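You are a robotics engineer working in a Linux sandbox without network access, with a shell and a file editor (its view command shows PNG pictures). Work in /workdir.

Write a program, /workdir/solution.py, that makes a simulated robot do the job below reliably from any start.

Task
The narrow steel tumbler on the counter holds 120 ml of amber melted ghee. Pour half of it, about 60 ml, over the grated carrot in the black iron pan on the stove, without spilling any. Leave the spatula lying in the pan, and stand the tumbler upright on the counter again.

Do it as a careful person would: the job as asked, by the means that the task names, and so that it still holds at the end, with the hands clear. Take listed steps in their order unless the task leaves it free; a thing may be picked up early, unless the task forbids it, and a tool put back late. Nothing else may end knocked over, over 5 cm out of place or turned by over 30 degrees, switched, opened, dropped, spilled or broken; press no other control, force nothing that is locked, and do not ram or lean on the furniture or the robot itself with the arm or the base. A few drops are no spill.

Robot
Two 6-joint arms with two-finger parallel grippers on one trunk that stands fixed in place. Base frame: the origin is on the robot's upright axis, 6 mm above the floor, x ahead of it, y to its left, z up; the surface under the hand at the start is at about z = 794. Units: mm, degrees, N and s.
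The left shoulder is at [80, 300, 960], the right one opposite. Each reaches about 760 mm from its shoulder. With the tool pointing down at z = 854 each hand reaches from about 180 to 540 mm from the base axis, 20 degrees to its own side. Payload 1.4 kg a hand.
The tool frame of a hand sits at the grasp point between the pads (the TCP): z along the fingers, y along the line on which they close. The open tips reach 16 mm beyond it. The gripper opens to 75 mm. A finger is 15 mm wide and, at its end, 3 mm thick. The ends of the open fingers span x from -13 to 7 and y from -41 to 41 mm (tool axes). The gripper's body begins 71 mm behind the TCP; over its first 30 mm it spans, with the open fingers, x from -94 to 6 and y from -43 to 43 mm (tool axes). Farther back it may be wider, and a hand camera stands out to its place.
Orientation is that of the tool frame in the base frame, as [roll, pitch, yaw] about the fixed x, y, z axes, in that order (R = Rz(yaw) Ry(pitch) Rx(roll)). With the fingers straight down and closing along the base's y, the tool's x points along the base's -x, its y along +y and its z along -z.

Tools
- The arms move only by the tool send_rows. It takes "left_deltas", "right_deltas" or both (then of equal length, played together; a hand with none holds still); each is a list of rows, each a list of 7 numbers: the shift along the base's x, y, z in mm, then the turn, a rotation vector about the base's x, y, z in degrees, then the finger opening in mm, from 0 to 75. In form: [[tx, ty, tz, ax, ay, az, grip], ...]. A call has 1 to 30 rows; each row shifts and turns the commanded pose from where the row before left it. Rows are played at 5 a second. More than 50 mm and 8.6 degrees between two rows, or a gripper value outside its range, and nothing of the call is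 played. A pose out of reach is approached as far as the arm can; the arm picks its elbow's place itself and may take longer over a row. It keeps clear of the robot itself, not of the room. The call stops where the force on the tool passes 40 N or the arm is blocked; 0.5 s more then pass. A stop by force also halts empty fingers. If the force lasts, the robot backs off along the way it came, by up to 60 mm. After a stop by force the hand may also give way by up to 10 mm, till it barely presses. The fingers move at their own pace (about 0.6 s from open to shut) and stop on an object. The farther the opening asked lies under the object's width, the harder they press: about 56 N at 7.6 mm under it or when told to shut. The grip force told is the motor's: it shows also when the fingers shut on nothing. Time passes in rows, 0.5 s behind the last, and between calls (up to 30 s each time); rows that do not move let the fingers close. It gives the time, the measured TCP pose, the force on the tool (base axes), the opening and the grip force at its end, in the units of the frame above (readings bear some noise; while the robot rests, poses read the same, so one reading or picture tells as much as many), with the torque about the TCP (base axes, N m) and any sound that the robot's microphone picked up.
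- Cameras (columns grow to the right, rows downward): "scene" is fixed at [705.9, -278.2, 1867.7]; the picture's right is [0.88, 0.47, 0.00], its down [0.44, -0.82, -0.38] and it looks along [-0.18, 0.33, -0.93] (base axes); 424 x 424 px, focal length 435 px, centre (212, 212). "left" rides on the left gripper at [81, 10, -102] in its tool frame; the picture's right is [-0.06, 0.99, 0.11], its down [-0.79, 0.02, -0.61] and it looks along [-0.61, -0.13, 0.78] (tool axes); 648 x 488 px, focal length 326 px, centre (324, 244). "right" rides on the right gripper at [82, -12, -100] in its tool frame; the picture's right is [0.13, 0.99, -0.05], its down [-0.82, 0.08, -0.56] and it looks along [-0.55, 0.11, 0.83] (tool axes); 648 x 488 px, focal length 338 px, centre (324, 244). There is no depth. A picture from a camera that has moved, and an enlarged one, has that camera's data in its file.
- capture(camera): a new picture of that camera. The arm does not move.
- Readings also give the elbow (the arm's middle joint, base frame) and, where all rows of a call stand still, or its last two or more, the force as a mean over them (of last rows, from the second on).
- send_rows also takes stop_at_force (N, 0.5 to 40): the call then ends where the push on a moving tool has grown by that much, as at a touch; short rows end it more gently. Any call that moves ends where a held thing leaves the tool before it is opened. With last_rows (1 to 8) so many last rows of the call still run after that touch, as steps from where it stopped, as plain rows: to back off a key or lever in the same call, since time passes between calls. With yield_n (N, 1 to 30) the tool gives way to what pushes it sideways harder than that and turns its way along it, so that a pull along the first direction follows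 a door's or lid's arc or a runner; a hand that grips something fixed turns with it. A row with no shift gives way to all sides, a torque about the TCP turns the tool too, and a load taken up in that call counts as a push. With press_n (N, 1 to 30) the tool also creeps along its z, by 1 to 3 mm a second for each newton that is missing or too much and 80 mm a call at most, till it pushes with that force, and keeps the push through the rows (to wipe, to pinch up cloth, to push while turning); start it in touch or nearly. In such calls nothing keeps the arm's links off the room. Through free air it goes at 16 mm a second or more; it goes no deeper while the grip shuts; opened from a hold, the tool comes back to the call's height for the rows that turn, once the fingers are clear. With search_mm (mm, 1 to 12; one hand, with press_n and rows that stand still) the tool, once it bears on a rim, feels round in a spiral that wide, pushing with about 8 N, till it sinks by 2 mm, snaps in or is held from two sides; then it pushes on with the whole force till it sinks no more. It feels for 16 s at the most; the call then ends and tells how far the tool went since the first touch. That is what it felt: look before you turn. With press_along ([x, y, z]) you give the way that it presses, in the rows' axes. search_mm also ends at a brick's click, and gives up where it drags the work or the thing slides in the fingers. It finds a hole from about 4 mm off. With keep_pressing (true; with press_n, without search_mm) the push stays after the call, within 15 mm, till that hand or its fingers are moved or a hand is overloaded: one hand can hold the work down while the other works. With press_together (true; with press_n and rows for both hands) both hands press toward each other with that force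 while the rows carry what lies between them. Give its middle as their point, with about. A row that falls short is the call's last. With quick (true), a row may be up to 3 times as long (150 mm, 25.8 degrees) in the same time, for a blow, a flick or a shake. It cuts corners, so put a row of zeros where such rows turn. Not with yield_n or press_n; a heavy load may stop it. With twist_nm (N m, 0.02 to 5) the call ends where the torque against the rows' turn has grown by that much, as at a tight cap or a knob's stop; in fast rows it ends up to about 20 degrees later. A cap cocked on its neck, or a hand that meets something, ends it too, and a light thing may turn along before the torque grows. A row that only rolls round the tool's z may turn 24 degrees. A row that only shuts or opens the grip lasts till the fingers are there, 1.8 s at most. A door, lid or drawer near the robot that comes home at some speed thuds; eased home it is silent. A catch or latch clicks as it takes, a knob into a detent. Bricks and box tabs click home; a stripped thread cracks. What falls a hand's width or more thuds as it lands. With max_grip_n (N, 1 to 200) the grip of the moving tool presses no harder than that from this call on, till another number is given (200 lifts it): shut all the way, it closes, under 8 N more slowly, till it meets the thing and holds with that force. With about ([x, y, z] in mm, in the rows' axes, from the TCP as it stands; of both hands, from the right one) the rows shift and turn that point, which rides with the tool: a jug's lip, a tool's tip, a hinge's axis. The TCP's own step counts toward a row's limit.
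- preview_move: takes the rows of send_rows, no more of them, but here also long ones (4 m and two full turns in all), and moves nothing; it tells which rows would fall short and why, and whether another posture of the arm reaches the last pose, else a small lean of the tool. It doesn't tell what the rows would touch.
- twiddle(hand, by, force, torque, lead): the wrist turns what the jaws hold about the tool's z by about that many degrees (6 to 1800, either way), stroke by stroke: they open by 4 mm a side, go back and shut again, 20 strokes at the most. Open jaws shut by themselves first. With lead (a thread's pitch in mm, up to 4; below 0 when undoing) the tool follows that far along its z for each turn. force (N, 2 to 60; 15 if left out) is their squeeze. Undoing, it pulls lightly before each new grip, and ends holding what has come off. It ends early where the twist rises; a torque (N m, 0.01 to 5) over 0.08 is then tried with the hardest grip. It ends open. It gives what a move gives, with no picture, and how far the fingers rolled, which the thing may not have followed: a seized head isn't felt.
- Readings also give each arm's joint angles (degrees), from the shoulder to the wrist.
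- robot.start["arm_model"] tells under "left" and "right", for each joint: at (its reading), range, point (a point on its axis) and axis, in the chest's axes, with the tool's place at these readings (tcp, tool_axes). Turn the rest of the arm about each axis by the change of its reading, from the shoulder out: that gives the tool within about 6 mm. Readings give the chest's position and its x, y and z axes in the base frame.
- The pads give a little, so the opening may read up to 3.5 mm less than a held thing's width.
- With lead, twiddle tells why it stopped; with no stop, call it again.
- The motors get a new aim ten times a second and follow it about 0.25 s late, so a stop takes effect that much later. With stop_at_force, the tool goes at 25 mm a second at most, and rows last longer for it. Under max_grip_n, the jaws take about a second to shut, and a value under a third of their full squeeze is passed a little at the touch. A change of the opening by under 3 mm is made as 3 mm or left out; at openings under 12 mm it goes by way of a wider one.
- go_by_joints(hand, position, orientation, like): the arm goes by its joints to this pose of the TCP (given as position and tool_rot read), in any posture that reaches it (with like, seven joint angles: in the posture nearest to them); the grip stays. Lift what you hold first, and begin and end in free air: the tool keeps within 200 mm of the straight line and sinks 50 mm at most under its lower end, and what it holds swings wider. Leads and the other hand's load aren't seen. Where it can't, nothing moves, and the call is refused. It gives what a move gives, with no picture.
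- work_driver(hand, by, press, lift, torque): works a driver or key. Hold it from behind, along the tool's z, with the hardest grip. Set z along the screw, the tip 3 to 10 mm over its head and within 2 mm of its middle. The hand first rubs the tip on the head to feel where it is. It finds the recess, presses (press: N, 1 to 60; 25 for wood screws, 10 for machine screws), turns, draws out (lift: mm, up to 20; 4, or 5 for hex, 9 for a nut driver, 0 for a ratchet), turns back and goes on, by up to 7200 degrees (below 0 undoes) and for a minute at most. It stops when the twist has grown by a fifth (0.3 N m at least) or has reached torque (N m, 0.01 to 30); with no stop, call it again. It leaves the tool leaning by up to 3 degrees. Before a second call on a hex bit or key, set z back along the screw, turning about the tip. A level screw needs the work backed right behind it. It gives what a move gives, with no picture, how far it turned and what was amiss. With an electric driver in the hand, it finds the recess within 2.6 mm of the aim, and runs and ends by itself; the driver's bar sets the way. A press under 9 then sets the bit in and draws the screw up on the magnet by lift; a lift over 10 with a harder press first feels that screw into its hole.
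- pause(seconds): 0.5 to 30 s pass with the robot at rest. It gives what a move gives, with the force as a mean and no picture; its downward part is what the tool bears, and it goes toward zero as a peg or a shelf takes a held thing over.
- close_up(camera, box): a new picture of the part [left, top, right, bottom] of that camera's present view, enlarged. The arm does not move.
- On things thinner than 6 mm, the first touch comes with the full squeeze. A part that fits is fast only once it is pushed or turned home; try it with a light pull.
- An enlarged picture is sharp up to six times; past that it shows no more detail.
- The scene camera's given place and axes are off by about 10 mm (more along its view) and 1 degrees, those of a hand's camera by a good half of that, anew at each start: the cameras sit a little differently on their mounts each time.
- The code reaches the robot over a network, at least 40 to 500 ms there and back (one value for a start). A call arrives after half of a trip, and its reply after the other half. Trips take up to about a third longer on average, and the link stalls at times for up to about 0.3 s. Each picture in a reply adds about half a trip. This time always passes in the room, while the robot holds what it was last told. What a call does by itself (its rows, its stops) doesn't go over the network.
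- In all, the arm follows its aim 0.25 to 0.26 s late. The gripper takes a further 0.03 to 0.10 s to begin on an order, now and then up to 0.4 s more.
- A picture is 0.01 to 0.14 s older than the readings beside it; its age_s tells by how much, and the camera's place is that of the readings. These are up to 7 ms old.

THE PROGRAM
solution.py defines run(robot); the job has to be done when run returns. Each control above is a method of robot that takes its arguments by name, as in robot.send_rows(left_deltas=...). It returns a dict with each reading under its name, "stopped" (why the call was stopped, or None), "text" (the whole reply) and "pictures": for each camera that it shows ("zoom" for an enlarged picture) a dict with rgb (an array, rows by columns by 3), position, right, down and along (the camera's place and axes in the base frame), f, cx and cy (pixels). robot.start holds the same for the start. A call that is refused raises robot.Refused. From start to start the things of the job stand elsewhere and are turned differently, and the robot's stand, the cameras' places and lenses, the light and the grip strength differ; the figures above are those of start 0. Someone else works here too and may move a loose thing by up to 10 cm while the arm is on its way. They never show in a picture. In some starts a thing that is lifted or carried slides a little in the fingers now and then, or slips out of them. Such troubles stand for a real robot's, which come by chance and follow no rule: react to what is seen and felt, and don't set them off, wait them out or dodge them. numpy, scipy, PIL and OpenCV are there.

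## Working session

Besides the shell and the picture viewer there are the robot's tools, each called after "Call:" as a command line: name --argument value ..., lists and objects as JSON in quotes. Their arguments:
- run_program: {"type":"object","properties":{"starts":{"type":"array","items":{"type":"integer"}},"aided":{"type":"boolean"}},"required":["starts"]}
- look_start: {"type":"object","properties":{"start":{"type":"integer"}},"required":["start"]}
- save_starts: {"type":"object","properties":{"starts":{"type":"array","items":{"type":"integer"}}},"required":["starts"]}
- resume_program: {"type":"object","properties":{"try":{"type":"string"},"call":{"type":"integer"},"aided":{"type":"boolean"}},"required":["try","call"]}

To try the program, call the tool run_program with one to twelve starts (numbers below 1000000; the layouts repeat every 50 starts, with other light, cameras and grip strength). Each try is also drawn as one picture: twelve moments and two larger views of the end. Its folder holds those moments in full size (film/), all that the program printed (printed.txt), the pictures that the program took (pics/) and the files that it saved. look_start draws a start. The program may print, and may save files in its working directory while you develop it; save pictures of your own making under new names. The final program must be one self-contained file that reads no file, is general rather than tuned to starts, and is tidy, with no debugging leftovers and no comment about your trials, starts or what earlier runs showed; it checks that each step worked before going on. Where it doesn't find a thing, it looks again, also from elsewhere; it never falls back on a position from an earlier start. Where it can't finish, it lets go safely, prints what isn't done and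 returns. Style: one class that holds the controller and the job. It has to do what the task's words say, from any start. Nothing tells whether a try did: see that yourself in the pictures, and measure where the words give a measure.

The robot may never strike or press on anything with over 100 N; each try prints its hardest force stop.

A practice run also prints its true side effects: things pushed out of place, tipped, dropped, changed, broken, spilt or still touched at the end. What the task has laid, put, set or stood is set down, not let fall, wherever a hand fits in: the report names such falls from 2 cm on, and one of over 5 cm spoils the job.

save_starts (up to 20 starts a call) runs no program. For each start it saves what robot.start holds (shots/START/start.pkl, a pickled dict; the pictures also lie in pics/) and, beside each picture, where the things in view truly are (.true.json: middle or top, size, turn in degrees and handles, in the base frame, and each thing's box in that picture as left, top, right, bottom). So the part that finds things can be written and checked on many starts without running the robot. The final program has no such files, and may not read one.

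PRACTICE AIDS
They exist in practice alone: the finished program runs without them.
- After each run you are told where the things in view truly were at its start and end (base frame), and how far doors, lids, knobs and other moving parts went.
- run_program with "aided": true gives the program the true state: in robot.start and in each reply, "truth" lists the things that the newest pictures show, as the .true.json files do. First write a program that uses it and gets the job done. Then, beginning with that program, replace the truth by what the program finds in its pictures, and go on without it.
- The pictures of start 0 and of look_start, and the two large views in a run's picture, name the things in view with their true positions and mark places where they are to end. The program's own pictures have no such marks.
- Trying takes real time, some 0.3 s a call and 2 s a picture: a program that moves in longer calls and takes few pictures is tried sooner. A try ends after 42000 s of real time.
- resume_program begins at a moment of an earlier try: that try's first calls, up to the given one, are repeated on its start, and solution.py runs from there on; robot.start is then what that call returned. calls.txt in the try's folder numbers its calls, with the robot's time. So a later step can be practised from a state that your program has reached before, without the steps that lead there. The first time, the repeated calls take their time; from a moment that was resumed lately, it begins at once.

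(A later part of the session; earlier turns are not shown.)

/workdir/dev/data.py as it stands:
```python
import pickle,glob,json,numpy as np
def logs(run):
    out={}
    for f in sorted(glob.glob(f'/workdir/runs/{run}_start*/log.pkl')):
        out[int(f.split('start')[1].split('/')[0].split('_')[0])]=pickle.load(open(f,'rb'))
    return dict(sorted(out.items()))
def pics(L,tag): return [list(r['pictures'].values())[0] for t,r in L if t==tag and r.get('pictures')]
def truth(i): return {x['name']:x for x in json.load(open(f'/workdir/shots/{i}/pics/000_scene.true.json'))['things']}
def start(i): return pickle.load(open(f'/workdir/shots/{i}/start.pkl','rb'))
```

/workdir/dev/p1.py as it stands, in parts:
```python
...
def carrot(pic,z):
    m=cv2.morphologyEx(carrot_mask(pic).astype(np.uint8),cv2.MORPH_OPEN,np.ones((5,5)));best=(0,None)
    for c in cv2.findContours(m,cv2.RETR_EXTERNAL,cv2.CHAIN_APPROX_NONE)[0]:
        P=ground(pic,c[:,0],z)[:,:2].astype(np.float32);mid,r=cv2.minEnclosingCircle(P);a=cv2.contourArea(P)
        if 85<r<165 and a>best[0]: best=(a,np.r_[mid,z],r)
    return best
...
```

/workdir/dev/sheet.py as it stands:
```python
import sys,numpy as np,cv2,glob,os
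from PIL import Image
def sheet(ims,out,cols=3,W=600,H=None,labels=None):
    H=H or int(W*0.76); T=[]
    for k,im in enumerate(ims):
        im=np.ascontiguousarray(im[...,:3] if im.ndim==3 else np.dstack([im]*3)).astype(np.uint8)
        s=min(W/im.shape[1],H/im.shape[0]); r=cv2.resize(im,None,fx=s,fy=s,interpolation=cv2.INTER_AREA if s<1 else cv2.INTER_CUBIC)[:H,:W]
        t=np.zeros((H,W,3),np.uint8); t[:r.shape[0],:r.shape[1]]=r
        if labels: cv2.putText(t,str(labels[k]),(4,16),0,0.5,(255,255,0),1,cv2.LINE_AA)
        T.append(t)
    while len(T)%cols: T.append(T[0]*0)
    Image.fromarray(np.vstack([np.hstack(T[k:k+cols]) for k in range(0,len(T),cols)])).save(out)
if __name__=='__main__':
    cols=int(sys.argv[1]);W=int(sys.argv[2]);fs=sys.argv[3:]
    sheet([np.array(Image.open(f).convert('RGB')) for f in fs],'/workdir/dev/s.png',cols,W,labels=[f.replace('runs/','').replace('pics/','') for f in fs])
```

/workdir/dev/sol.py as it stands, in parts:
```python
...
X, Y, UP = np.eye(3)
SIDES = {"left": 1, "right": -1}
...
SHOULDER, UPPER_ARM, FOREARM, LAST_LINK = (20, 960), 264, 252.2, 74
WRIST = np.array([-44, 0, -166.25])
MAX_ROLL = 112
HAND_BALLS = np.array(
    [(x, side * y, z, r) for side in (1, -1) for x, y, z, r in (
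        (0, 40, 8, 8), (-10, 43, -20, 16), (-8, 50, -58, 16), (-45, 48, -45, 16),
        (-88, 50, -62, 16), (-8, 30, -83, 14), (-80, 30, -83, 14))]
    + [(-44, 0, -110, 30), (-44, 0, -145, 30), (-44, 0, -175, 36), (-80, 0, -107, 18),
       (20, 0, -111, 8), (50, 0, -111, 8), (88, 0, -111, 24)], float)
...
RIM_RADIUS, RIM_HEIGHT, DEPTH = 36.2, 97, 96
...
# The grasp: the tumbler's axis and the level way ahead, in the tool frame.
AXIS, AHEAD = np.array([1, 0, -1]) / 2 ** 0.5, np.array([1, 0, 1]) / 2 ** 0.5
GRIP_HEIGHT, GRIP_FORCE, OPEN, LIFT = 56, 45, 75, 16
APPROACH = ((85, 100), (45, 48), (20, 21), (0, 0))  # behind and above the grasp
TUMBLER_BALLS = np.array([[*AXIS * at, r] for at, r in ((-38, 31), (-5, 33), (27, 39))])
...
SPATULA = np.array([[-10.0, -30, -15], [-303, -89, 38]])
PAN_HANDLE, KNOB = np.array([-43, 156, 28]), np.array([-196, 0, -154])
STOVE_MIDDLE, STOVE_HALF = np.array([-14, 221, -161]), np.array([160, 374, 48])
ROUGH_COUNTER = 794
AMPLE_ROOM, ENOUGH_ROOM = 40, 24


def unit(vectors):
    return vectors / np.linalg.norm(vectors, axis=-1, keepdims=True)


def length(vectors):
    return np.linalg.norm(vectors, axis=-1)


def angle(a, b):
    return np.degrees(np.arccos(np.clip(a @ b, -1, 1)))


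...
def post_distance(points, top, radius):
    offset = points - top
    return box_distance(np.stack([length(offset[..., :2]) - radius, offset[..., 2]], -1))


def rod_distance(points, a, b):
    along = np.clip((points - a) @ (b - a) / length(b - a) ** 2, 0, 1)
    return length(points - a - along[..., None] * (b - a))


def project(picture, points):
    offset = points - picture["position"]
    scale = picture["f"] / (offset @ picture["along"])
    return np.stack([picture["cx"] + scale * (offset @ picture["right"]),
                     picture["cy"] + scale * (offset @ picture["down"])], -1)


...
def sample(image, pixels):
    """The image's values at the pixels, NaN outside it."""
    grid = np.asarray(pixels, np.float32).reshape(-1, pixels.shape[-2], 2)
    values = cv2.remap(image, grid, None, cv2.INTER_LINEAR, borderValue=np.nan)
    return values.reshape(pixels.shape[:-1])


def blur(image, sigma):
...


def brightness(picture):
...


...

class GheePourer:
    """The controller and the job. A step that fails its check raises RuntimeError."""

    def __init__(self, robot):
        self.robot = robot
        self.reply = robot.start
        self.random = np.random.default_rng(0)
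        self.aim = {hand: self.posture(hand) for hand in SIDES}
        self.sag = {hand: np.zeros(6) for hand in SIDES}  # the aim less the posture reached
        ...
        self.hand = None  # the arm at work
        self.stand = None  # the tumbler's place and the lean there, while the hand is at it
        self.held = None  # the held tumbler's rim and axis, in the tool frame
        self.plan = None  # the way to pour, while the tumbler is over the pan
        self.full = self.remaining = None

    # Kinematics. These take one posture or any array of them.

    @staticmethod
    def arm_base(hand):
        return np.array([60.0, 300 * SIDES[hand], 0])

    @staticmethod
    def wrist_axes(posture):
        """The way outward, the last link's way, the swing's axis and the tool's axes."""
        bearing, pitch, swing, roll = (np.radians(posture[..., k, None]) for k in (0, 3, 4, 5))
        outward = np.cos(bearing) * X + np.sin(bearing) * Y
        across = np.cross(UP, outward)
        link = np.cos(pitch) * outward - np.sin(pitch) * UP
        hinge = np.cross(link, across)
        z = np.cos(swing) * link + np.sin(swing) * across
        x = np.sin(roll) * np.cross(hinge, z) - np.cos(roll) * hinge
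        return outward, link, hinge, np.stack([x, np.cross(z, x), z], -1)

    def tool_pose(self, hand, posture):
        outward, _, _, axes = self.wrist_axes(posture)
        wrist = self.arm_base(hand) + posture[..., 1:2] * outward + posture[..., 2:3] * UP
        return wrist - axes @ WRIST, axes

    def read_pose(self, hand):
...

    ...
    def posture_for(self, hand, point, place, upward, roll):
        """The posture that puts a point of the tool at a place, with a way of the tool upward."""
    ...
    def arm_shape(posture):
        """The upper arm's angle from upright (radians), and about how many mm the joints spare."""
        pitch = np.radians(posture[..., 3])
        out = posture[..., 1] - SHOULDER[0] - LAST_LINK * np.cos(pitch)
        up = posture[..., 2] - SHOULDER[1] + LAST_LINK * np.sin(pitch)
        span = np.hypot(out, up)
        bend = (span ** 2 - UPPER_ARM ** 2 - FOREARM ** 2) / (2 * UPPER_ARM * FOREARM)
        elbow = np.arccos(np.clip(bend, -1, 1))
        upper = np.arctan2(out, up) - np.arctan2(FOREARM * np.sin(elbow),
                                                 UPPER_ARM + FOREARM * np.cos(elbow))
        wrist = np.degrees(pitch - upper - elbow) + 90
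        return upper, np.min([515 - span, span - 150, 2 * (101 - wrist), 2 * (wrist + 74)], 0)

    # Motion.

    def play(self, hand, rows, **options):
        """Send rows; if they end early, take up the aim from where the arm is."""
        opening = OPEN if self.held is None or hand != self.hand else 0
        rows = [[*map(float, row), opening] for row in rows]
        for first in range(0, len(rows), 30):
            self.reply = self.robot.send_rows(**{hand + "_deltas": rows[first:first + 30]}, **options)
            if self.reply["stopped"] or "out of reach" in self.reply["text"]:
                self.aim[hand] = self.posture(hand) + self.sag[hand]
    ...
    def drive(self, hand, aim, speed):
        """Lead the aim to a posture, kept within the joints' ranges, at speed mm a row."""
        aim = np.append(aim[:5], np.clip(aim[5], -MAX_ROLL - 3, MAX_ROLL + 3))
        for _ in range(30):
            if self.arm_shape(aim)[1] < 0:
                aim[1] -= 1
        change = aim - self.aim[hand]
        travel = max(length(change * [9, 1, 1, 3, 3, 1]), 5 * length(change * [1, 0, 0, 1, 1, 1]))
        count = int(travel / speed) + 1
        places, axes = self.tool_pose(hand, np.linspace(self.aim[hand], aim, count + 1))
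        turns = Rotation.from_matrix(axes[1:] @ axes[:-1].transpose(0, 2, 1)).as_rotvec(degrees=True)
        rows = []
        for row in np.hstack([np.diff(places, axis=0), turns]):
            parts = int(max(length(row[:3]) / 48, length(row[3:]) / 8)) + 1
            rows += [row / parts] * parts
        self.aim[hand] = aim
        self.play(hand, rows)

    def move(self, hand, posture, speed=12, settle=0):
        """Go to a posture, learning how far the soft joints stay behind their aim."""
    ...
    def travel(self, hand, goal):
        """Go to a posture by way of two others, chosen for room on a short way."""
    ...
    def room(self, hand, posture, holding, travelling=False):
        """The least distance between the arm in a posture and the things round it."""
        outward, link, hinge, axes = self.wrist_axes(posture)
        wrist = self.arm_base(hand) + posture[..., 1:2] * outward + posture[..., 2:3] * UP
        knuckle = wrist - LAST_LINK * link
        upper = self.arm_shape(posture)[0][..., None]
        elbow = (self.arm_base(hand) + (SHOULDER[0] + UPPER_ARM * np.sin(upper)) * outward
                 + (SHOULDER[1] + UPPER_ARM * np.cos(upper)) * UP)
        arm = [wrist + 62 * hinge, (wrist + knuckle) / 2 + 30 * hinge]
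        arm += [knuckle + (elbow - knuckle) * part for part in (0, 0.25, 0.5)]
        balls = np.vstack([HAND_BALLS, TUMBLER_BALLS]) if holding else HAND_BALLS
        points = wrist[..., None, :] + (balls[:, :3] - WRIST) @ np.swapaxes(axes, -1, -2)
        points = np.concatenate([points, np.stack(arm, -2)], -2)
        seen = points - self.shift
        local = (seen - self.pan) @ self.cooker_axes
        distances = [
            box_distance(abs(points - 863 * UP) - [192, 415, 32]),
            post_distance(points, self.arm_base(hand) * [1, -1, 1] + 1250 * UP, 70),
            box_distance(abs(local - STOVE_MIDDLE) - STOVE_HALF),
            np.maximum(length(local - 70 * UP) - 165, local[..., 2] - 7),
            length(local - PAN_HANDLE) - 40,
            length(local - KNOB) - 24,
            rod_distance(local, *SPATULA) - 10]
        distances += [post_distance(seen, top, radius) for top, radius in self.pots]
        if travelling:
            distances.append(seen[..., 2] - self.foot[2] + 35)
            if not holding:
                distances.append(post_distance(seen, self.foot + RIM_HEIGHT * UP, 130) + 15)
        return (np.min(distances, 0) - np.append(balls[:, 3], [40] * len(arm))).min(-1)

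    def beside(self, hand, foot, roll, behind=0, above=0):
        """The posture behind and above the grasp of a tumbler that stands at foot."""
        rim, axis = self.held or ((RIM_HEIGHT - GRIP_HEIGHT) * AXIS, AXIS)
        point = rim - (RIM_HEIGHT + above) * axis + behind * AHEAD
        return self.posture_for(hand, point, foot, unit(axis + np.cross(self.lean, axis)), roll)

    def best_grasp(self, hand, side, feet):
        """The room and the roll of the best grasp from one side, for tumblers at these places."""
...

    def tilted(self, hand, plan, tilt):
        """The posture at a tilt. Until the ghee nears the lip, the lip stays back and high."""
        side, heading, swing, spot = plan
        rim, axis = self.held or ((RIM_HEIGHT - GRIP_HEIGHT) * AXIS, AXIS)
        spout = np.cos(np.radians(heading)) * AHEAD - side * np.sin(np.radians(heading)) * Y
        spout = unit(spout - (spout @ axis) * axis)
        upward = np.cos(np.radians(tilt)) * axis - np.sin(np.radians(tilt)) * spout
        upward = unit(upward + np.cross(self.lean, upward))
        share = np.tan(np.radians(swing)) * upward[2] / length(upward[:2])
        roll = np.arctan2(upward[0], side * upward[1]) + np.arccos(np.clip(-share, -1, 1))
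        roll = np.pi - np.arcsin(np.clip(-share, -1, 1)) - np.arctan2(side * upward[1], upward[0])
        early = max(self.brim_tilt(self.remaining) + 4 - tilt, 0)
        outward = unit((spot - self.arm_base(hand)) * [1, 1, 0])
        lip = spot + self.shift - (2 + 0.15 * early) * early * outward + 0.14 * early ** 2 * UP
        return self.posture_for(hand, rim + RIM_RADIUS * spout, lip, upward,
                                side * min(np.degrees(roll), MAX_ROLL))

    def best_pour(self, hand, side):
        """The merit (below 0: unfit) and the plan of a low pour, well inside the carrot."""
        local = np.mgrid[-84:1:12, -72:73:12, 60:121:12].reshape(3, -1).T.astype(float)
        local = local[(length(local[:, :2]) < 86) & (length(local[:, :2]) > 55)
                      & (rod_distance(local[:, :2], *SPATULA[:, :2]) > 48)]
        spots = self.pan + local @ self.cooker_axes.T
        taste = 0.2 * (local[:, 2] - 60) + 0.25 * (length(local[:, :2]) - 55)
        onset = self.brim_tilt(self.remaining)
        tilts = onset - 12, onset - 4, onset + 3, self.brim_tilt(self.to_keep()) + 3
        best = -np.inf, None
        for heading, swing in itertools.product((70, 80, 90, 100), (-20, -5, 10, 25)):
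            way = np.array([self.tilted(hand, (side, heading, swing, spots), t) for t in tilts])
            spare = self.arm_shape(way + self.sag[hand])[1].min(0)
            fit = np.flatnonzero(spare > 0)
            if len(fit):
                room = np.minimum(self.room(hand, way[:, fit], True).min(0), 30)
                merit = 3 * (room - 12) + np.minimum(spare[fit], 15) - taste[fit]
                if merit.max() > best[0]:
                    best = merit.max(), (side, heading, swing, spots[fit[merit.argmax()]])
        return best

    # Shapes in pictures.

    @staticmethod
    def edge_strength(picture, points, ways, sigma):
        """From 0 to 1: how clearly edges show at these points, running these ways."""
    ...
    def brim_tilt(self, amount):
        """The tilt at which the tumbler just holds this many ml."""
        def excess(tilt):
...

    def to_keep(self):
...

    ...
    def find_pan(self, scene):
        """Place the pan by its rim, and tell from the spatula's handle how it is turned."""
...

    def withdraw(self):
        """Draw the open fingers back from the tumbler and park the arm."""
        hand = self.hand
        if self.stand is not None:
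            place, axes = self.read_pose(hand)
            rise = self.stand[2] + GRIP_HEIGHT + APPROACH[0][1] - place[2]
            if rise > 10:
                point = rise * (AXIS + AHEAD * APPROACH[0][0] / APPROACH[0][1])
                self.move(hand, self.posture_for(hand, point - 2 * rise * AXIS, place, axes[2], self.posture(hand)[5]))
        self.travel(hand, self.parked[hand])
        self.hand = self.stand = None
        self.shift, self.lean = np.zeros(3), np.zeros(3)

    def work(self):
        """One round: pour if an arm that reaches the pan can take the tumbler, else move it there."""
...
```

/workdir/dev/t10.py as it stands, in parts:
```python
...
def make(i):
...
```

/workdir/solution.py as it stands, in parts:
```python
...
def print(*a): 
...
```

```bash
cd /workdir/dev; cat > ed.py <<'E'
import re
def rd(): return open('/workdir/dev/sol.py').read()
def wr(s): open('/workdir/dev/sol.py','w').write(s)
def rep(a,b,n=1):
    s=rd(); assert s.count(a)>=1,('missing',a); assert n!=1 or s.count(a)==1,('many',a); wr(s.replace(a,b))
def method(name,text):
    s=rd(); m=re.search(r'(    @staticmethod\n)?    def %s\(.*?(?=\n    @static|\n    def |\n    # [A-Z][^\n]*\n\n|\n\ndef run)'%name,s,re.S); assert m,name
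    wr(s[:m.start()]+(text.strip('\n')+'\n' if text else '')+s[m.end()+(0 if text else 1):])
E
python3 - <<'E'
from ed import *
method('tilted','''
    def tilted(self, hand, plan, tilt):
        """The posture at a tilt, with the lip as near the planned spot as the arm reaches.

        Until the ghee nears the lip, the hand stays farther back and higher.
        """
        side, heading, swing, spot = plan
        lip, spout, axis = self.spout(side, heading)
        upward = np.cos(np.radians(tilt)) * axis - np.sin(np.radians(tilt)) * spout
        upward = unit(upward + np.cross(self.lean, upward))
        share = np.clip(-np.tan(np.radians(swing)) * upward[2] / length(upward[:2]), -1, 1)
        roll = 180 - np.degrees(np.arcsin(share) + np.arctan2(side * upward[1], upward[0]))
        early = max(self.brim_tilt(self.remaining) - 3 - tilt, 0)
        place = spot + self.shift + 3 * early * UP
        posture = self.posture_for(hand, lip, place, upward, side * min(roll, MAX_ROLL))
        posture = self.within_reach(posture + self.sag[hand], 1.5) - self.sag[hand]
        return posture - [0, 2 * early, 0, 0, 0, 0]

    def spout(self, side, heading):
        """In the tool frame: the lip that pours, the way from the axis to it, and the axis."""
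        rim, axis = self.held or USUAL_HOLD
        way = np.cos(np.radians(heading)) * AHEAD - side * np.sin(np.radians(heading)) * Y
        way = unit(way - (way @ axis) * axis)
        return rim + RIM_RADIUS * way, way, axis

    def landing(self, plan, place, axes):
        """Where the ghee comes down from a pose of the tool, from the middle of the pan."""
        lip, _, axis = self.spout(*plan[:2])
        stream = place + axes @ (lip + THROW * axis)
        return ((stream - self.shift - self.pan) @ self.cooker_axes)[..., :2]
''')
method('best_pour','''
    def best_pour(self, hand, side):
        """The merit (below 0: unfit) and the plan of a low pour, well inside the carrot."""
        local = np.mgrid[-90:1:10, -70:71:10, 60:121:10].reshape(3, -1).T.astype(float)
        local = local[abs(length(local[:, :2]) - 72) < 20]
        spots = self.pan + local @ self.cooker_axes.T
        onset = self.brim_tilt(self.remaining)
        tilts = onset - 3, onset + 3, self.brim_tilt(self.to_keep()) + 2
        best = -np.inf, None
        for heading, swing in itertools.product((60, 70, 78, 85, 92), (-20, -5, 10)):
            plan = side, heading, swing, spots
            way = np.array([self.tilted(hand, plan, tilt) for tilt in tilts])
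            landings = self.landing(plan, *self.tool_pose(hand, way[1:]))
            off_middle = length(landings).max(0)
            off_spatula = rod_distance(landings, *SPATULA[:, :2]).min(0)
            fit = np.flatnonzero((off_middle < FARTHEST_LANDING) & (off_spatula > 38))
            if not len(fit):
                continue
            room = self.room(hand, way[:, fit], True).min(0)
            merit = (100 - 0.3 * (local[fit, 2] - 60) - 0.015 * (off_middle[fit] - 45) ** 2
                     - 0.1 * np.maximum(32 - room, 0) ** 2 - 0.5 * np.maximum(60 - off_spatula[fit], 0))
            if merit.max() > best[0]:
                best = merit.max(), (side, heading, swing, spots[fit[merit.argmax()]])
        return best
''')
rep('''    # Motion.
''','''    @staticmethod
    def within_reach(posture, spare=0):
        """The posture, drawn in as far as the stretched arm needs."""
        pitch = np.radians(posture[..., 3])
        up = posture[..., 2] - SHOULDER[1] + LAST_LINK * np.sin(pitch)
        out = np.sqrt(np.maximum((MAX_SPAN - spare) ** 2 - up ** 2, 0))
        posture = posture.copy()
        posture[..., 1] = np.minimum(posture[..., 1], SHOULDER[0] + out + LAST_LINK * np.cos(pitch))
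        posture[..., 5] = np.clip(posture[..., 5], -MAX_ROLL - 1, MAX_ROLL + 1)
        return posture

    # Motion.
''')
rep('''        aim = np.append(aim[:5], np.clip(aim[5], -MAX_ROLL - 3, MAX_ROLL + 3))
        for _ in range(30):
            if self.arm_shape(aim)[1] < 0:
                aim[1] -= 1
''','''        aim = self.within_reach(aim)
''')
rep("515 - span","MAX_SPAN - span")
rep("MAX_ROLL = 112","MAX_SPAN, MAX_ROLL = 515, 115")
rep("((RIM_HEIGHT - GRIP_HEIGHT) * AXIS, AXIS)","USUAL_HOLD")
rep("APPROACH = (","USUAL_HOLD = (RIM_HEIGHT - GRIP_HEIGHT) * AXIS, AXIS\nAPPROACH = (")
rep("AXIS, AHEAD = np.array([1, 0, -1]) / 2 ** 0.5, np.array([1, 0, 1]) / 2 ** 0.5","SLANT = np.radians(45)\nAXIS = np.array([np.cos(SLANT), 0, -np.sin(SLANT)])\nAHEAD = np.cross(AXIS, Y)")
rep("PAN_HANDLE, KNOB = np.array([-43, 156, 28]), np.array([-196, 0, -154])","PAN_HANDLE = np.array([[-70.0, 133, 0], [-73, 148, 42], [-45, 165, 60], [-13, 164, 42], [-8, 150, 0]])\nKNOB = np.array([-196, 0, -154])")
rep("            length(local - PAN_HANDLE) - 40,\n","")
rep("        distances += [post_distance(seen","        distances += [rod_distance(local, a, b) - 8 for a, b in zip(PAN_HANDLE, PAN_HANDLE[1:])]\n        distances += [post_distance(seen")
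rep("np.vstack([HAND_BALLS, TUMBLER_BALLS]) if","np.vstack([HAND_BALLS * [1, 0.88, 1, 1], TUMBLER_BALLS]) if")
rep("AMPLE_ROOM, ENOUGH_ROOM = 40, 24","AMPLE_ROOM, ENOUGH_ROOM = 40, 24\nTHROW, FARTHEST_LANDING = 8, 108")
E
cat > t12.py <<'E'
import re
from t10 import *
import t10
src=open('sol.py').read()
for th,gh in((45,56),(45,66),(40,62),(36,68)):
    ns={};exec(src.replace('radians(45)\n','radians(%d)\n'%th).replace('LIFT = 56,','LIFT = %d,'%gh),ns);t10.GheePourer=ns['GheePourer'];o=[]
    for i in(1,11,19,21,24,31,32,35,36,0,10):
        s=make(i);m,p,h=max(((*s.best_pour(h,sd),h) for h in SIDES for sd in(-1,1)),key=lambda x:x[0])
        way=np.array([s.tilted(h,p,t) for t in(49,55,67)]);o.append(f"{i}:{h[0]}{p[0]} m{m:.0f} r{length(s.landing(p,*s.tool_pose(h,way[1]))):.0f} z{p[3][2]-s.pan[2]:.0f} c{s.room(h,way,True).min():.0f}")
    print(th,gh,' | '.join(o))
    print('   grasp',sorted((int(max(s.best_grasp(h,sd,s.foot)[0] for h in SIDES for sd in(-1,1))),i) for i in range(40) for s in[make(i)])[:9])
E
python3 t12.py
cat > t13.py <<'E'
from sol import *
from data import *
from sheet import sheet
ims=[]
for i,L in logs('006').items():
    class R: start=L[0][1]
    s=GheePourer(R);p=pics(L,'zpan')[0];s.scene_close_up=lambda *a:p;assert s.find_pan(pics(L,'parked')[0])
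    im=cv2.resize((255*(p['rgb']/255)**.55).astype(np.uint8),None,fx=2,fy=2);uv=project(p,s.pan+PAN_HANDLE@s.cooker_axes.T)*2
    cv2.polylines(im,[uv.astype(np.int32)],False,(0,255,255));ims.append(cv2.getRectSubPix(im,(200,200),tuple(uv.mean(0))))
sheet(ims,'s.png',6,200,200)
E
python3 t13.py
```

```text
45 56 1:r-1 m55 r85 z90 c27 | 11:l1 m65 r84 z90 c27 | 19:r1 m59 r81 z90 c27 | 21:l-1 m66 r84 z90 c27 | 24:l-1 m67 r82 z90 c27 | 31:l1 m65 r84 z90 c26 | 32:l-1 m65 r83 z90 c27 | 35:r1 m63 r79 z90 c27 | 36:r1 m63 r80 z90 c27 | 0:l1 m81 r63 z100 c28 | 10:l1 m86 r59 z90 c27
   grasp [(17, 12), (18, 4), (26, 38), (30, 16), (32, 28), (34, 0), (36, 2), (40, 1), (40, 3)]
45 66 1:r-1 m60 r80 z80 c24 | 11:l1 m72 r77 z80 c24 | 19:r-1 m65 r77 z80 c24 | 21:l-1 m71 r79 z80 c24 | 24:l-1 m72 r77 z80 c24 | 31:l1 m72 r77 z80 c24 | 32:l-1 m71 r79 z80 c24 | 35:r-1 m68 r76 z80 c24 | 36:r-1 m68 r76 z80 c24 | 0:l1 m86 r63 z90 c32 | 10:l1 m88 r59 z90 c34
   grasp [(15, 12), (28, 4), (31, 16), (34, 38), (36, 9), (37, 0), (37, 27), (39, 28), (40, 1)]
40 62 1:r-1 m63 r82 z90 c28 | 11:l1 m71 r79 z90 c27 | 19:r1 m67 r76 z90 c27 | 21:l-1 m67 r77 z90 c24 | 24:l-1 m74 r76 z90 c27 | 31:l1 m71 r78 z90 c27 | 32:l-1 m73 r77 z90 c27 | 35:r-1 m70 r73 z90 c27 | 36:r1 m70 r76 z90 c27 | 0:l1 m85 r65 z90 c31 | 10:l1 m87 r62 z90 c31
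   grasp [(14, 4), (21, 12), (23, 38), (24, 28), (26, 0), (30, 25), (32, 2), (32, 16), (39, 3)]
36 68 1:r-1 m67 r81 z90 c27 | 11:l1 m75 r75 z80 c25 | 19:r-1 m71 r73 z90 c26 | 21:l-1 m76 r75 z80 c25 | 24:l-1 m77 r71 z90 c26 | 31:l1 m76 r75 z80 c25 | 32:l-1 m76 r72 z90 c26 | 35:r-1 m73 r71 z90 c26 | 36:r1 m73 r72 z90 c26 | 0:l1 m86 r62 z90 c30 | 10:l1 m88 r56 z80 c25
   grasp [(13, 4), (20, 0), (20, 28), (22, 38), (23, 25), (26, 12), (35, 2), (35, 16), (37, 35)]
```

View /workdir/dev/s.png

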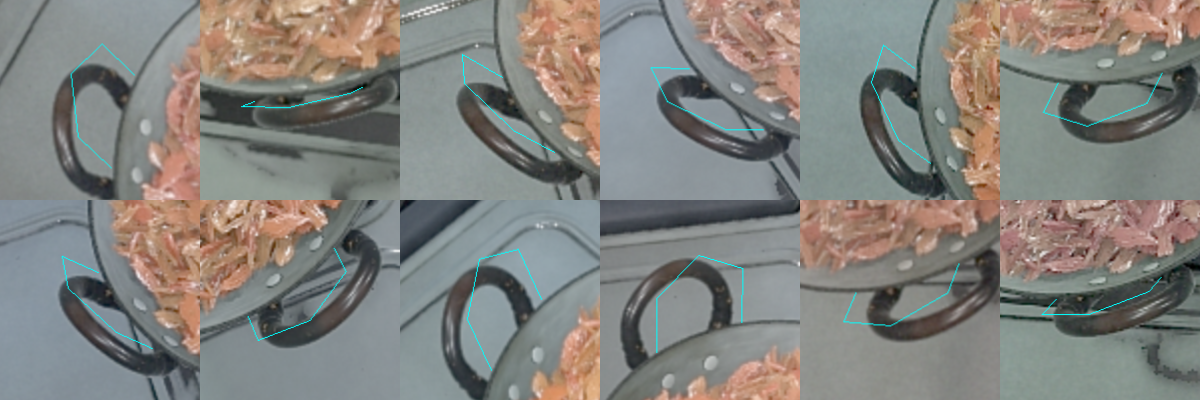

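```bash
cd /workdir/dev; cat > t14.py <<'E'
from sol import *
from data import *
from scipy.optimize import minimize
D=[]
for i,L in logs('006').items():
    class R: start=L[0][1]
    s=GheePourer(R);p=pics(L,'zpan')[0];s.scene_close_up=lambda *a:p;s.find_pan(pics(L,'parked')[0]);D.append((p,s.pan,s.cooker_axes,blur(brightness(p),2.5)))
def f(x):
    H=x.reshape(5,3);P=np.linspace(H[:-1],H[1:],6).reshape(1,-1,3)
    return np.mean([sample(B,project(p,c+P@R.T)).mean() for p,c,R,B in D])+1e-3*((length(np.diff(H,axis=0))-38)**2).sum()+1e-3*(H[[0,4],2]**2).sum()
r=minimize(f,(PAN_HANDLE+[-18,3,0]).ravel(),method='Powell');print(r.x.reshape(5,3).round())
from ed import *
s=rd();wr(re.sub(r'PAN_HANDLE = .*','PAN_HANDLE = np.array(%s)'%r.x.reshape(5,3).round().astype(int).tolist(),s))
rep('LIFT = 56,','LIFT = 61,')
method('withdraw','''
    def withdraw(self):
        """Draw the open fingers back along their length and park the arm."""
        hand = self.hand
        if self.stand is not None:
            place, axes = self.read_pose(hand)
            rise = self.stand[2] + GRIP_HEIGHT + APPROACH[0][1] - place[2]
            for part in (0.4, 1) if rise > 10 else ():
                point = part * rise * (AHEAD * APPROACH[0][0] / APPROACH[0][1] - AXIS)
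                self.move(hand, self.posture_for(hand, point, place, axes[2], self.posture(hand)[5]))
        self.travel(hand, self.parked[hand])
        self.hand = self.stand = None
        self.shift, self.lean = np.zeros(3), np.zeros(3)
''')
E
python3 t14.py
cat > wrap.py <<'E'


def run(robot):
    import pickle, time, traceback
    np.set_printoptions(precision=1, suppress=True, linewidth=250)
    log, lines, stack = [('start', robot.start)], [], ['-']
    class Proxy:
        start, Refused = robot.start, robot.Refused
        def __getattr__(s, name):
            def call(**kw):
                r = getattr(robot, name)(**kw); r = dict(r); r['args'] = kw
                log.append((stack[-1], r)); return r
            return call
    job = GheePourer(Proxy())
    def short(v):
        if isinstance(v, (tuple, list)): return '(' + ' '.join(map(short, v)) + ')'
        if isinstance(v, dict): return 'pic'
        if isinstance(v, float): return '%.2f' % v
        if isinstance(v, np.ndarray) and v.shape == (3,) and abs(length(v) - 1) < 1e-6: return 'u' + str(np.degrees([v @ AHEAD, v[1], v @ AXIS]))
        return str(v)
    def spy(name, tag):
        f = getattr(job, name)
        def g(*a, **k):
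            if tag: stack.append(name)
            r = 'raised'
            try:
                r = f(*a, **k); return r
            finally:
                if tag: stack.pop()
                x = ''
                if name in ('move', 'drive'):
                    x = f"err {job.read_pose(a[0])[0] - job.tool_pose(a[0], a[1])[0]} sag {job.sag[a[0]]}" + (f" room {job.room(a[0], job.posture(a[0]), job.held is not None):.0f}" if job.foot is not None else '')
                if name.startswith('see'): x = f"stand {job.stand} shift {job.shift} lean {np.degrees(job.lean)} gap {job.reply[job.hand + '_finger_gap']}"
                if name == 'survey': x = f"pan {job.pan} foot {job.foot} pots {short(job.pots)}"
                if name == 'gauge_tilted' and r: x = f"tilt {angle(r[0], job.held[1]):.1f} read {angle(a[1], job.held[1]):.1f}" + (f" land {job.landing(job.plan, *job.read_pose(job.hand))}" if job.plan else '')
                if name.startswith('gauge'): log[-1][1]['gauge'] = (name, a, r, job.held); a = ()
                if name == 'find_ring': a = ()
                if not (name == 'drive' and stack[-1] == 'move') and not (name == 'find_ring' and stack[-1] not in ('see_over_pan', 'find_pan')):
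                    lines.append(f"{len(log) - 1} t{job.reply['time']:.0f} {name}{short(a)} -> {short(r) if r is not None else ''} {x}")
        setattr(job, name, g)
    for n in 'move survey find_pan see_standing see_held see_over_pan let_run aim_over_carrot set_down pick_up withdraw travel'.split(): spy(n, True)
    for n in 'drive gauge_upright gauge_tilted find_ring calibrate best_pour best_place'.split(): spy(n, False)
    try:
        job.run()
    finally:
        pickle.dump(log, open('log.pkl', 'wb')); open('trace.txt', 'w').write('\n'.join(lines) + '\n')
E
cat sol.py wrap.py > ../solution.py
```

```text
[[-84. 130.  -0.]
 [-91. 142.  34.]
 [-64. 166.  49.]
 [-30. 155.  36.]
 [-22. 152.  -1.]]
```

Call:
run_program --starts '[10,3]' --aided true

```text
start 10: the program ran to its end; ended at 82 s after 76 calls; force stops 0; side effects: none; picture: runs/008_start10/film.png
truly, at the start (base frame, mm): steel tumbler middle [342.0, 1.0, 859.0], turned -86.0 degrees; kadai pan middle [728.0, 74.0, 1006.0], turned -91.0 degrees; teaspoon middle [307.0, -391.0, 817.0], turned 28.0 degrees; steel milk pot middle [554.0, -272.0, 861.0], turned -114.0 degrees; steel sugar bowl middle [364.0, -464.0, 828.0], turned -91.0 degrees; ghee canister lid middle [534.0, -477.0, 880.0], turned -91.0 degrees; ghee canister middle [534.0, -477.0, 847.0], turned -91.0 degrees; left burner knob middle [541.0, 491.0, 865.0], turned to 0.0 degrees (shut 0.0, open 180.0); right burner knob middle [532.0, 65.0, 865.0], turned to 0.0 degrees (shut 0.0, open 180.0); steel cashew bowl middle [337.0, -568.0, 828.0], turned -91.0 degrees; cardamom canister lid middle [502.0, -577.0, 860.0], turned -91.0 degrees; cardamom canister middle [502.0, -577.0, 837.0], turned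 -91.0 degrees; gas stove middle [718.0, 283.0, 858.0], turned -91.0 degrees; sugar canister middle [725.0, -348.0, 870.0], turned -126.0 degrees; sugar canister lid middle [725.0, -348.0, 925.0], turned -126.0 degrees; steel spatula middle [570.0, 6.0, 1030.0], turned 10.0 degrees
truly, at the end (base frame, mm): steel tumbler middle [347.0, -1.0, 859.0], turned -84.0 degrees; kadai pan middle [728.0, 74.0, 1006.0], turned -91.0 degrees; steel sugar bowl middle [364.0, -464.0, 828.0], turned -91.0 degrees; teaspoon middle [307.0, -391.0, 817.0], turned 28.0 degrees; steel cashew bowl middle [337.0, -568.0, 828.0], turned -91.0 degrees; ghee canister lid middle [534.0, -477.0, 880.0], turned -91.0 degrees; left burner knob middle [541.0, 491.0, 865.0], turned to 0.0 degrees (shut 0.0, open 180.0); cardamom canister lid middle [502.0, -577.0, 860.0], turned -91.0 degrees; ghee canister middle [534.0, -477.0, 847.0], turned -91.0 degrees; steel raisin bowl middle [315.0, -663.0, 828.0], turned -91.0 degrees; cardamom canister middle [502.0, -577.0, 837.0], turned -91.0 degrees; steel milk pot middle [554.0, -272.0, 861.0], turned -114.0 degrees; steel serving bowl middle [464.0, -726.0, 843.0], turned -91.0 degrees; pestle middle [680.0, -627.0, 904.0], turned -45.0 degrees; sugar canister lid middle [725.0, -348.0, 925.0], turned -126.0 degrees; pan support middle [736.0, 487.0, 916.0], turned -91.0 degrees
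truly, parts that move: left burner knob turns from 0 (shut) to 180 (open) degrees: 0 at the start, 0 to 0 on the way, 0 at the end; right burner knob turns from 0 (shut) to 180 (open) degrees: 0 at the start, 0 to 0 on the way, 0 at the end; dial turns from 0 (shut) to 355 (open) degrees: 0 at the start, 0 to 0 on the way, 0 at the end
Done: poured 57 of 120 ml.

start 3: the program ran to its end; ended at 459 s after 257 calls; force stops 0; side effects: none; picture: runs/008_start3/film.png
truly, at the start (base frame, mm): steel tumbler middle [322.0, -116.0, 858.0], turned -11.0 degrees; kadai pan middle [754.0, 151.0, 1005.0], turned -93.0 degrees; teaspoon middle [371.0, -270.0, 816.0], turned 8.0 degrees; steel sugar bowl middle [489.0, -386.0, 827.0], turned -142.0 degrees; steel cashew bowl middle [414.0, -484.0, 827.0], turned -93.0 degrees; steel milk pot middle [560.0, -199.0, 860.0], turned -51.0 degrees; right burner knob middle [557.0, 147.0, 864.0], turned to 0.0 degrees (shut 0.0, open 180.0); cardamom canister lid middle [578.0, -497.0, 858.0], turned -93.0 degrees; cardamom canister middle [578.0, -497.0, 836.0], turned -93.0 degrees; steel raisin bowl middle [389.0, -578.0, 827.0], turned -93.0 degrees; ghee canister lid middle [670.0, -394.0, 878.0], turned -113.0 degrees; ghee canister middle [670.0, -394.0, 846.0], turned -113.0 degrees; left burner knob middle [579.0, 572.0, 864.0], turned to 0.0 degrees (shut 0.0, open 180.0); steel spatula middle [594.0, 87.0, 1029.0], turned 8.0 degrees; gas stove middle [750.0, 359.0, 856.0], turned -93.0 degrees; steel serving bowl middle [536.0, -645.0, 841.0], turned -93.0 degrees
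truly, at the end (base frame, mm): steel tumbler middle [332.0, -47.0, 858.0], turned -133.0 degrees; kadai pan middle [754.0, 151.0, 1005.0], turned -93.0 degrees; steel cashew bowl middle [414.0, -484.0, 827.0], turned -93.0 degrees; steel raisin bowl middle [389.0, -578.0, 827.0], turned -93.0 degrees; steel sugar bowl middle [489.0, -386.0, 827.0], turned -142.0 degrees; teaspoon middle [371.0, -270.0, 816.0], turned 8.0 degrees; cardamom canister lid middle [578.0, -497.0, 858.0], turned -93.0 degrees; left burner knob middle [579.0, 572.0, 864.0], turned to 0.0 degrees (shut 0.0, open 180.0); cardamom canister middle [578.0, -497.0, 836.0], turned -93.0 degrees; steel serving bowl middle [536.0, -645.0, 841.0], turned -93.0 degrees; ghee canister lid middle [670.0, -394.0, 878.0], turned -113.0 degrees; steel milk pot middle [560.0, -199.0, 860.0], turned -51.0 degrees; right burner knob middle [557.0, 147.0, 864.0], turned to 0.0 degrees (shut 0.0, open 180.0); ghee canister middle [670.0, -394.0, 846.0], turned -113.0 degrees
truly, parts that move: right burner knob turns from 0 (shut) to 180 (open) degrees: 0 at the start, 0 to 0 on the way, 0 at the end; left burner knob turns from 0 (shut) to 180 (open) degrees: 0 at the start, 0 to 0 on the way, 0 at the end
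Done: poured 56 of 120 ml.
```

```bash
cd /workdir; cut -c1-230 runs/008_start10/trace.txt | sed 's/  */ /g'
```

```text
1 t1 move(left [ -0.4 361. 1132. 84.8 0.1 0.3] 35) -> err [-1.6 -0.8 -3. ] sag [ 0.1 -0.2 2.7 -0.5 0. 0. ]
2 t4 move(left [ 30. 250. 1200. 60. 0. 0.] 35) -> err [-0.1 -0.6 0.6] sag [ 0.2 0.8 2.4 -0.2 -0.1 -0.1]
3 t5 move(right [ 0.3 361. 1130.8 84.9 -0.4 -0.3] 35) -> err [-1.9 -0.4 -5.5] sag [ 0.1 -0.4 4.8 -0.6 -0. 0.1]
4 t7 move(right [ -30. 250. 1200. 60. 0. 0.] 35) -> err [ 2. -1.2 3.7] sag [ 0. -1.6 2. -0.4 0. 0.3]
6 t7 find_ring() -> ([ 717.6 67.8 1012.3] 0.41903925) 
6 t7 find_pan(pic) -> True 
7 t7 gauge_upright() -> ([339.3 3.3 896.2] u[ 40.7 0.1 -40.3] 112.60) 
7 t7 survey() -> pan [ 717.6 67.8 1012.3] foot [339.3 3.3 799.2] pots (([ 554. -260. 904.2] 88))
7 t7 best_pour(left -1) -> (84.97 (-1 70 -20 [ 667.6 97.8 1102.3])) 
7 t7 best_pour(left 1) -> (88.92 (1 78 -20 [ 667.6 87.8 1102.3])) 
7 t7 best_pour(right -1) -> (53.94 (-1 85 -20 [ 657.6 87.8 1092.3])) 
7 t7 best_pour(right 1) -> (53.91 (1 85 -20 [ 657.6 67.8 1092.3])) 
8 t10 move(left [ 22.5 255.8 1181.1 61.8 -6.9 -18.8] 35) -> err [-0.9 5. 4.2] sag [-0.4 1.1 -0.9 0. -0.2 -0.5] room 166
9 t12 move(left [ 4. 264.7 1113.3 67.3 -24.6 -67.2] 35) -> err [ 2.1 -0.8 2.5] sag [-0.1 0.2 -3. 0.4 -0.5 -0.3] room 147
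10 t14 move(left [ -13.7 268.5 1046.7 72.6 -42.2 -115. ] 35) -> err [1.2 1.7 0.2] sag [-0.4 -0.1 -3.4 0.3 -0.6 -0.5] room 80
10 t14 travel(left [ -13.7 268.5 1046.7 72.6 -42.2 -115. ]) -> 
11 t14 calibrate(pic) -> [-3.5 4.5 0.5] 
11 t14 gauge_upright() -> ([39.2 4.2 89.1] u[-4.2 0.3 57.1] 119.74) 
11 t14 see_standing(45) -> ([39.2 4.2 89.1] u[-4.2 0.3 57.1]) stand [338.1 -7.7 828.2] shift [0. 0. 0.] lean [-0.2 -4.1 -0.2] gap 75.1
12 t16 move(left [ -19.4 303.1 1009.3 71.1 -46.2 -115. ]) -> err [-4.2 0.9 -3.6] sag [-0.3 2.7 -0.7 -0.1 -0.5 -0.3] room 82
13 t16 gauge_upright() -> ([24. -2.7 38. ] u[-0.1 0.9 57.3] 119.40) 
13 t16 see_standing(15) -> ([24. -2.7 38. ] u[-0.1 0.9 57.3]) stand [337.1 -5.6 826.5] shift [0. 0. 0.] lean [-0.3 -4.1 -0.4] gap 75.1
14 t18 move(left [ -19.2 299.9 1007.8 70.9 -46.1 -115. ]) -> err [ 0.3 -2. -0.3] sag [-0.1 1.9 0.1 0.2 -0.4 -0. ] room 85
15 t18 gauge_upright() -> ([21.9 0.4 38.3] u[ 0.3 -0.1 57.3] 119.27) 
15 t18 see_standing(15) -> ([21.9 0.4 38.3] u[ 0.3 -0.1 57.3]) stand [337.1 -5. 826.7] shift [0. 0. 0.] lean [-0.4 -4. -0.4] gap 75.1
16 t19 move(left [ -23.1 320.3 983. 70.8 -46. -115. ]) -> err [-1. -0.9 0.7] sag [-0. 2. -0. 0. -0.2 0.4] room 66
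17 t19 gauge_upright() -> ([21.8 -0.7 4.1] u[ 0.4 0.4 57.3] 119.58) 
17 t19 see_standing(15) -> ([21.8 -0.7 4.1] u[ 0.4 0.4 57.3]) stand [336.8 -4.1 824.8] shift [0. 0. 0.] lean [-0.2 -3.8 -0.3] gap 75.1
18 t21 move(left [ -26.2 335.3 962.1 71.1 -45.9 -115. ]) -> err [-0.8 1.1 2.2] sag [-0.1 2.8 -1.3 -0.1 0.1 0.3] room 58
19 t21 gauge_upright() -> ([ 22.9 -1.1 -23.4] u[ 0.3 0.1 57.3] 119.98) 
19 t21 see_standing(15) -> ([ 22.9 -1.1 -23.4] u[ 0.3 0.1 57.3]) stand [337.2 -2.7 823.7] shift [0. 0. 0.] lean [-0.2 -3.7 -0.2] gap 75.1
21 t23 gauge_upright() -> ([ 23.6 1.1 -24.1] u[ 0.5 0.7 57.3] 118.92) 
21 t23 see_held() -> stand [337.2 -2.7 823.7] shift [-2.1 -6.1 24.5] lean [-0.2 -3.7 -0.2] gap 63.5
24 t26 move(left [ -25.7 335.6 978.2 71.8 -46.6 -115. ]) -> err [ 0.4 0.6 -2.4] sag [ 0.2 4.1 9. -2.3 -1.7 0.2] room 60
25 t26 gauge_upright() -> ([ 22.9 0.9 -23.3] u[ 0.4 0.3 57.3] 120.28) 
25 t26 see_held() -> stand [337.2 -2.7 823.7] shift [-2.1 -6.1 24.5] lean [-0.2 -3.7 -0.2] gap 63.5
25 t26 pick_up(left -115) -> 
25 t26 best_place((left -1)) -> ([339.3 3.3 799.2] -115) 
25 t26 best_pour(left -1) -> (71.63 (-1 78 -20 [ 657.6 97.8 1122.3])) 
26 t29 move(left [ -11.7 313.1 1123.5 66.9 -41.2 -115. ] 20) -> err [ 0.9 0.8 -0.3] sag [-0.2 2.1 10.5 -2.9 -0.9 -0.6] room 70
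27 t31 move(left [ -11.9 313.5 1258.6 52.2 -28.3 -115. ] 20) -> err [ 4.2 -2.6 6.3] sag [-0.1 -1.3 7. -2.5 -0.4 -0.2] room 73
28 t33 move(left [ -8.3 438.4 1250.6 39.1 -16.9 -115. ] 20) -> err [-3.4 -3.3 -2.4] sag [ 0.1 -0.3 8.5 -2.9 0. 0. ] room 53
28 t33 travel(left [ -8.3 438.4 1250.6 39.1 -16.9 -115. ]) -> 
29 t33 gauge_tilted() -> (u[ -5.7 -36.5 43.8] 121.82) tilt 40.6 read 38.7
30 t33 find_ring() -> ([ 594.5 118. 1156. ] 0.55588245) 
30 t33 see_over_pan() -> stand [337.2 -2.7 823.7] shift [-6. 1.1 29.9] lean [ 0.7 -1.1 1.7] gap 63.5
30 t33 best_pour(left -1) -> (73.86 (-1 78 -20 [ 667.6 97.8 1112.3])) 
31 t35 move(left [ -8.3 457.3 1242.2 39.3 -13.1 -115. ]) -> err [ 0.2 -0.4 1.2] sag [ 0.2 -0.1 7.7 -2.7 -0.3 0.1] room 46
32 t35 gauge_tilted() -> (u[ -7.3 -34. 45.6] 121.80) tilt 37.7 read 41.3 land [-123.9 36.5]
33 t35 find_ring() -> ([ 630.4 126.7 1130.2] 0.5243722) 
33 t35 see_over_pan() -> stand [337.2 -2.7 823.7] shift [-16.1 -0.5 51.2] lean [-3.2 -0.3 -2. ] gap 63.5
33 t35 best_pour(left -1) -> (82.12 (-1 70 -20 [ 657.6 97.8 1092.3])) 
34 t37 move(left [ -12.8 467.9 1244.3 38. 5.4 -115. ]) -> err [ 0.8 2.1 -0.1] sag [-0.1 -0.3 7.8 -2.7 -0.1 0. ] room 25
34 t37 aim_over_carrot(-1) -> True 
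35 t37 gauge_tilted() -> (u[-15.3 -40.1 37.9] 121.29) tilt 49.0 read 51.2 land [-80.9 31.2]
36 t39 drive(left [ -14.5 473.8 1250. 33.9 11.5 -115. ] 6) -> err [ -3.1 2.3 -20.1] sag [-0.1 -0.3 7.8 -2.7 -0.1 0. ] room 25
37 t39 gauge_tilted() -> (u[-15.6 -44.4 32.7] 112.37) tilt 55.7 read 54.8 land [-70.2 26.9]
38 t41 drive(left [ -16.3 475.1 1250.3 32.9 18.1 -115. ] 6) -> err [ -2.6 0.5 -19.2] sag [-0.1 -0.3 7.8 -2.7 -0.1 0. ] room 29
39 t41 gauge_tilted() -> (u[-15.3 -45.7 31. ] 108.35) tilt 57.6 read 58.9 land [-64.5 23.3]
40 t43 drive(left [ -16.9 475.1 1250.2 30.8 19.9 -111.2] 6) -> err [ 0.7 1. -32.9] sag [-0.1 -0.3 7.8 -2.7 -0.1 0. ] room 23
41 t43 gauge_tilted() -> (u[-18.5 -47.4 26.4] 90.42) tilt 63.1 read 62.4 land [-60.8 23.2]
42 t44 drive(left [ -16.9 474.9 1250. 29.5 19.9 -108.8] 6) -> err [ 1.2 0.7 -27.1] sag [-0.1 -0.3 7.8 -2.7 -0.1 0. ] room 26
43 t44 gauge_tilted() -> (u[-18.9 -48.1 24.7] 76.96) tilt 64.9 read 64.5 land [-60.2 22.7]
44 t45 drive(left [ -16.9 474.8 1249.9 29.1 19.9 -108. ] 6) -> err [ 1.1 0.3 -27.9] sag [-0.1 -0.3 7.8 -2.7 -0.1 0. ] room 26
45 t45 gauge_tilted() -> (u[-17.5 -48.7 24.5] 72.31) tilt 65.2 read 65.1 land [-60.5 22.4]
46 t46 drive(left [ -16.9 474.7 1249.8 28.8 19.9 -107.4] 6) -> err [ 1. 0.3 -26.3] sag [-0.1 -0.3 7.8 -2.7 -0.1 0. ] room 27
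47 t46 gauge_tilted() -> (u[-18.9 -48.6 23.8] 65.42) tilt 65.9 read 65.8 land [-60.5 22.3]
49 t47 gauge_tilted() -> (u[-19. -48.5 24. ] 62.42) tilt 65.7 read 65.8 land [-60.4 22.3]
51 t48 gauge_tilted() -> (u[-19.1 -48.5 23.9] 60.50) tilt 65.8 read 65.8 land [-60.4 22.3]
51 t48 let_run() -> 
52 t50 move(left [ -15.8 475.1 1242.5 35.8 16.5 -115. ] 20) -> err [-1.1 -3.7 4.4] sag [ 0.3 0.7 6. -2. -0.3 -0.4] room 35
53 t51 move(left [ -12.8 467.3 1244.3 38. 5.4 -115. ] 20) -> err [ 4.8 -0.2 -13.3] sag [ 0.2 -4.6 14.2 -3. -0.3 -0.3] room 16
55 t56 move(left [ -10.1 425. 1265.2 41.6 -5.7 -115. ]) -> err [2.6 1. 2.1] sag [ 0.2 -6. 12.7 -2.8 -0.6 -0.2] room 26
56 t58 move(left [ -18.3 332.2 1276.7 57.9 -27.9 -115. ] 20) -> err [1.9 4.4 4.7] sag [-0.3 -4. 9.6 -2.2 -0.8 -0.2] room 81
57 t60 move(left [ -16.9 265.7 1197. 64.5 -36.9 -115. ] 20) -> err [-1. -0.5 3.6] sag [-0. -3. 6.1 -1.9 -1.2 -0.1] room 87
58 t63 move(left [ -25.6 334.2 993.4 71.4 -46.4 -115. ] 20) -> err [-3.4 3.5 4.3] sag [-0.2 1.9 2.4 -1.4 -1.5 -0.1] room 63
58 t63 travel(left [ -25.6 334.2 993.4 71.4 -46.4 -115. ]) -> 
59 t63 gauge_upright() -> ([ 23.2 0.6 -23.6] u[ 0.3 0.4 57.3] 64.08) 
59 t63 see_held() -> stand [337.2 -2.7 823.7] shift [-2.1 -6.1 24.5] lean [-0.2 -3.7 -0.2] gap 63.5
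60 t64 move(left [ -25.8 334.7 979.4 71.5 -46.2 -115. ]) -> err [0.1 0.9 2.6] sag [-0.2 3.1 0.3 -1. -1.7 -0. ] room 62
61 t65 drive(left [ -26. 338. 975.7 70.5 -47.9 -115.1] 4) -> err [-0.7 5.2 -6.3] sag [-0.2 3.1 0.3 -1. -1.7 -0. ] room 63
62 t66 drive(left [ -26.1 338.2 971.7 70.5 -47.9 -115.1] 4) -> err [ 0.3 5. -5.2] sag [-0.2 3.1 0.3 -1. -1.7 -0. ] room 63
63 t67 drive(left [ -26.1 338.3 967.7 70.5 -47.9 -115.1] 4) -> err [ 1.3 5. -4.4] sag [-0.2 3.1 0.3 -1. -1.7 -0. ] room 64
64 t68 drive(left [ -26.1 338.5 963.7 70.5 -47.9 -115.1] 4) -> err [ 2.4 4.5 -2.5] sag [-0.2 3.1 0.3 -1. -1.7 -0. ] room 64
65 t69 drive(left [ -26.2 338.7 959.7 70.5 -47.9 -115.1] 4) -> err [ 2.6 3.8 -0.4] sag [-0.2 3.1 0.3 -1. -1.7 -0. ] room 66
66 t70 drive(left [ -26.2 338.9 955.7 70.5 -47.9 -115.1] 4) -> err [2.6 3. 3.6] sag [-0.2 3.1 0.3 -1. -1.7 -0. ] room 67
68 t71 gauge_upright() -> ([ 23.2 -1. -23.3] u[ 1.5 -0.7 57.3] 63.46) 
68 t71 see_standing(20) -> ([ 23.2 -1. -23.3] u[ 1.5 -0.7 57.3]) stand [340.7 -5.1 824. ] shift [-2.1 -6.1 24.5] lean [-0.3 -3.8 -0.2] gap 75.1
68 t71 set_down() -> 
69 t73 move(left [ -20.7 310.6 995.9 69.7 -47.1 -115.3]) -> err [-1.4 -2.2 -4.5] sag [-0.1 -0.1 -0.6 -0.1 -0.3 -0.2] room 81
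70 t76 move(left [ -12.2 264.2 1049.3 70.1 -47.2 -114.8]) -> err [ 0.7 -1.1 -0.9] sag [-0.1 -1.8 0.7 -0.3 0. -0.6] room 82
71 t78 move(left [ -0.7 251.8 1104. 68.5 -39. -93.7] 35) -> err [-3.2 -0.2 -3.2] sag [-0.1 -0.1 3.5 -0.9 0.2 -0.3] room 121
72 t80 move(left [ 18.6 257.9 1173.1 62.6 -11.8 -28.2] 35) -> err [ 2.4 -1.5 1.5] sag [ 0.2 -0.4 2.8 -0.4 0.3 0.1] room 171
73 t82 move(left [ 30.1 250. 1200. 60. 0. 0. ] 35) -> err [ 2. 2.2 -2.4] sag [ 0. -2.6 4.7 -0.4 0.3 0.1] room 165
73 t82 travel(left [ 30.1 250. 1200. 60. 0. 0. ]) -> 
73 t82 withdraw() -> 
75 t82 find_ring() -> ([ 717.7 67.2 1012.3] 0.41604185) 
75 t82 find_pan(pic) -> True 
76 t82 gauge_upright() -> ([343.8 1.7 897.1] u[ 40.8 0. -40.3] 57.06) 
76 t82 survey() -> pan [ 717.7 67.2 1012.3] foot [343.8 1.7 800.1] pots (([ 554. -260. 905.1] 88))
```

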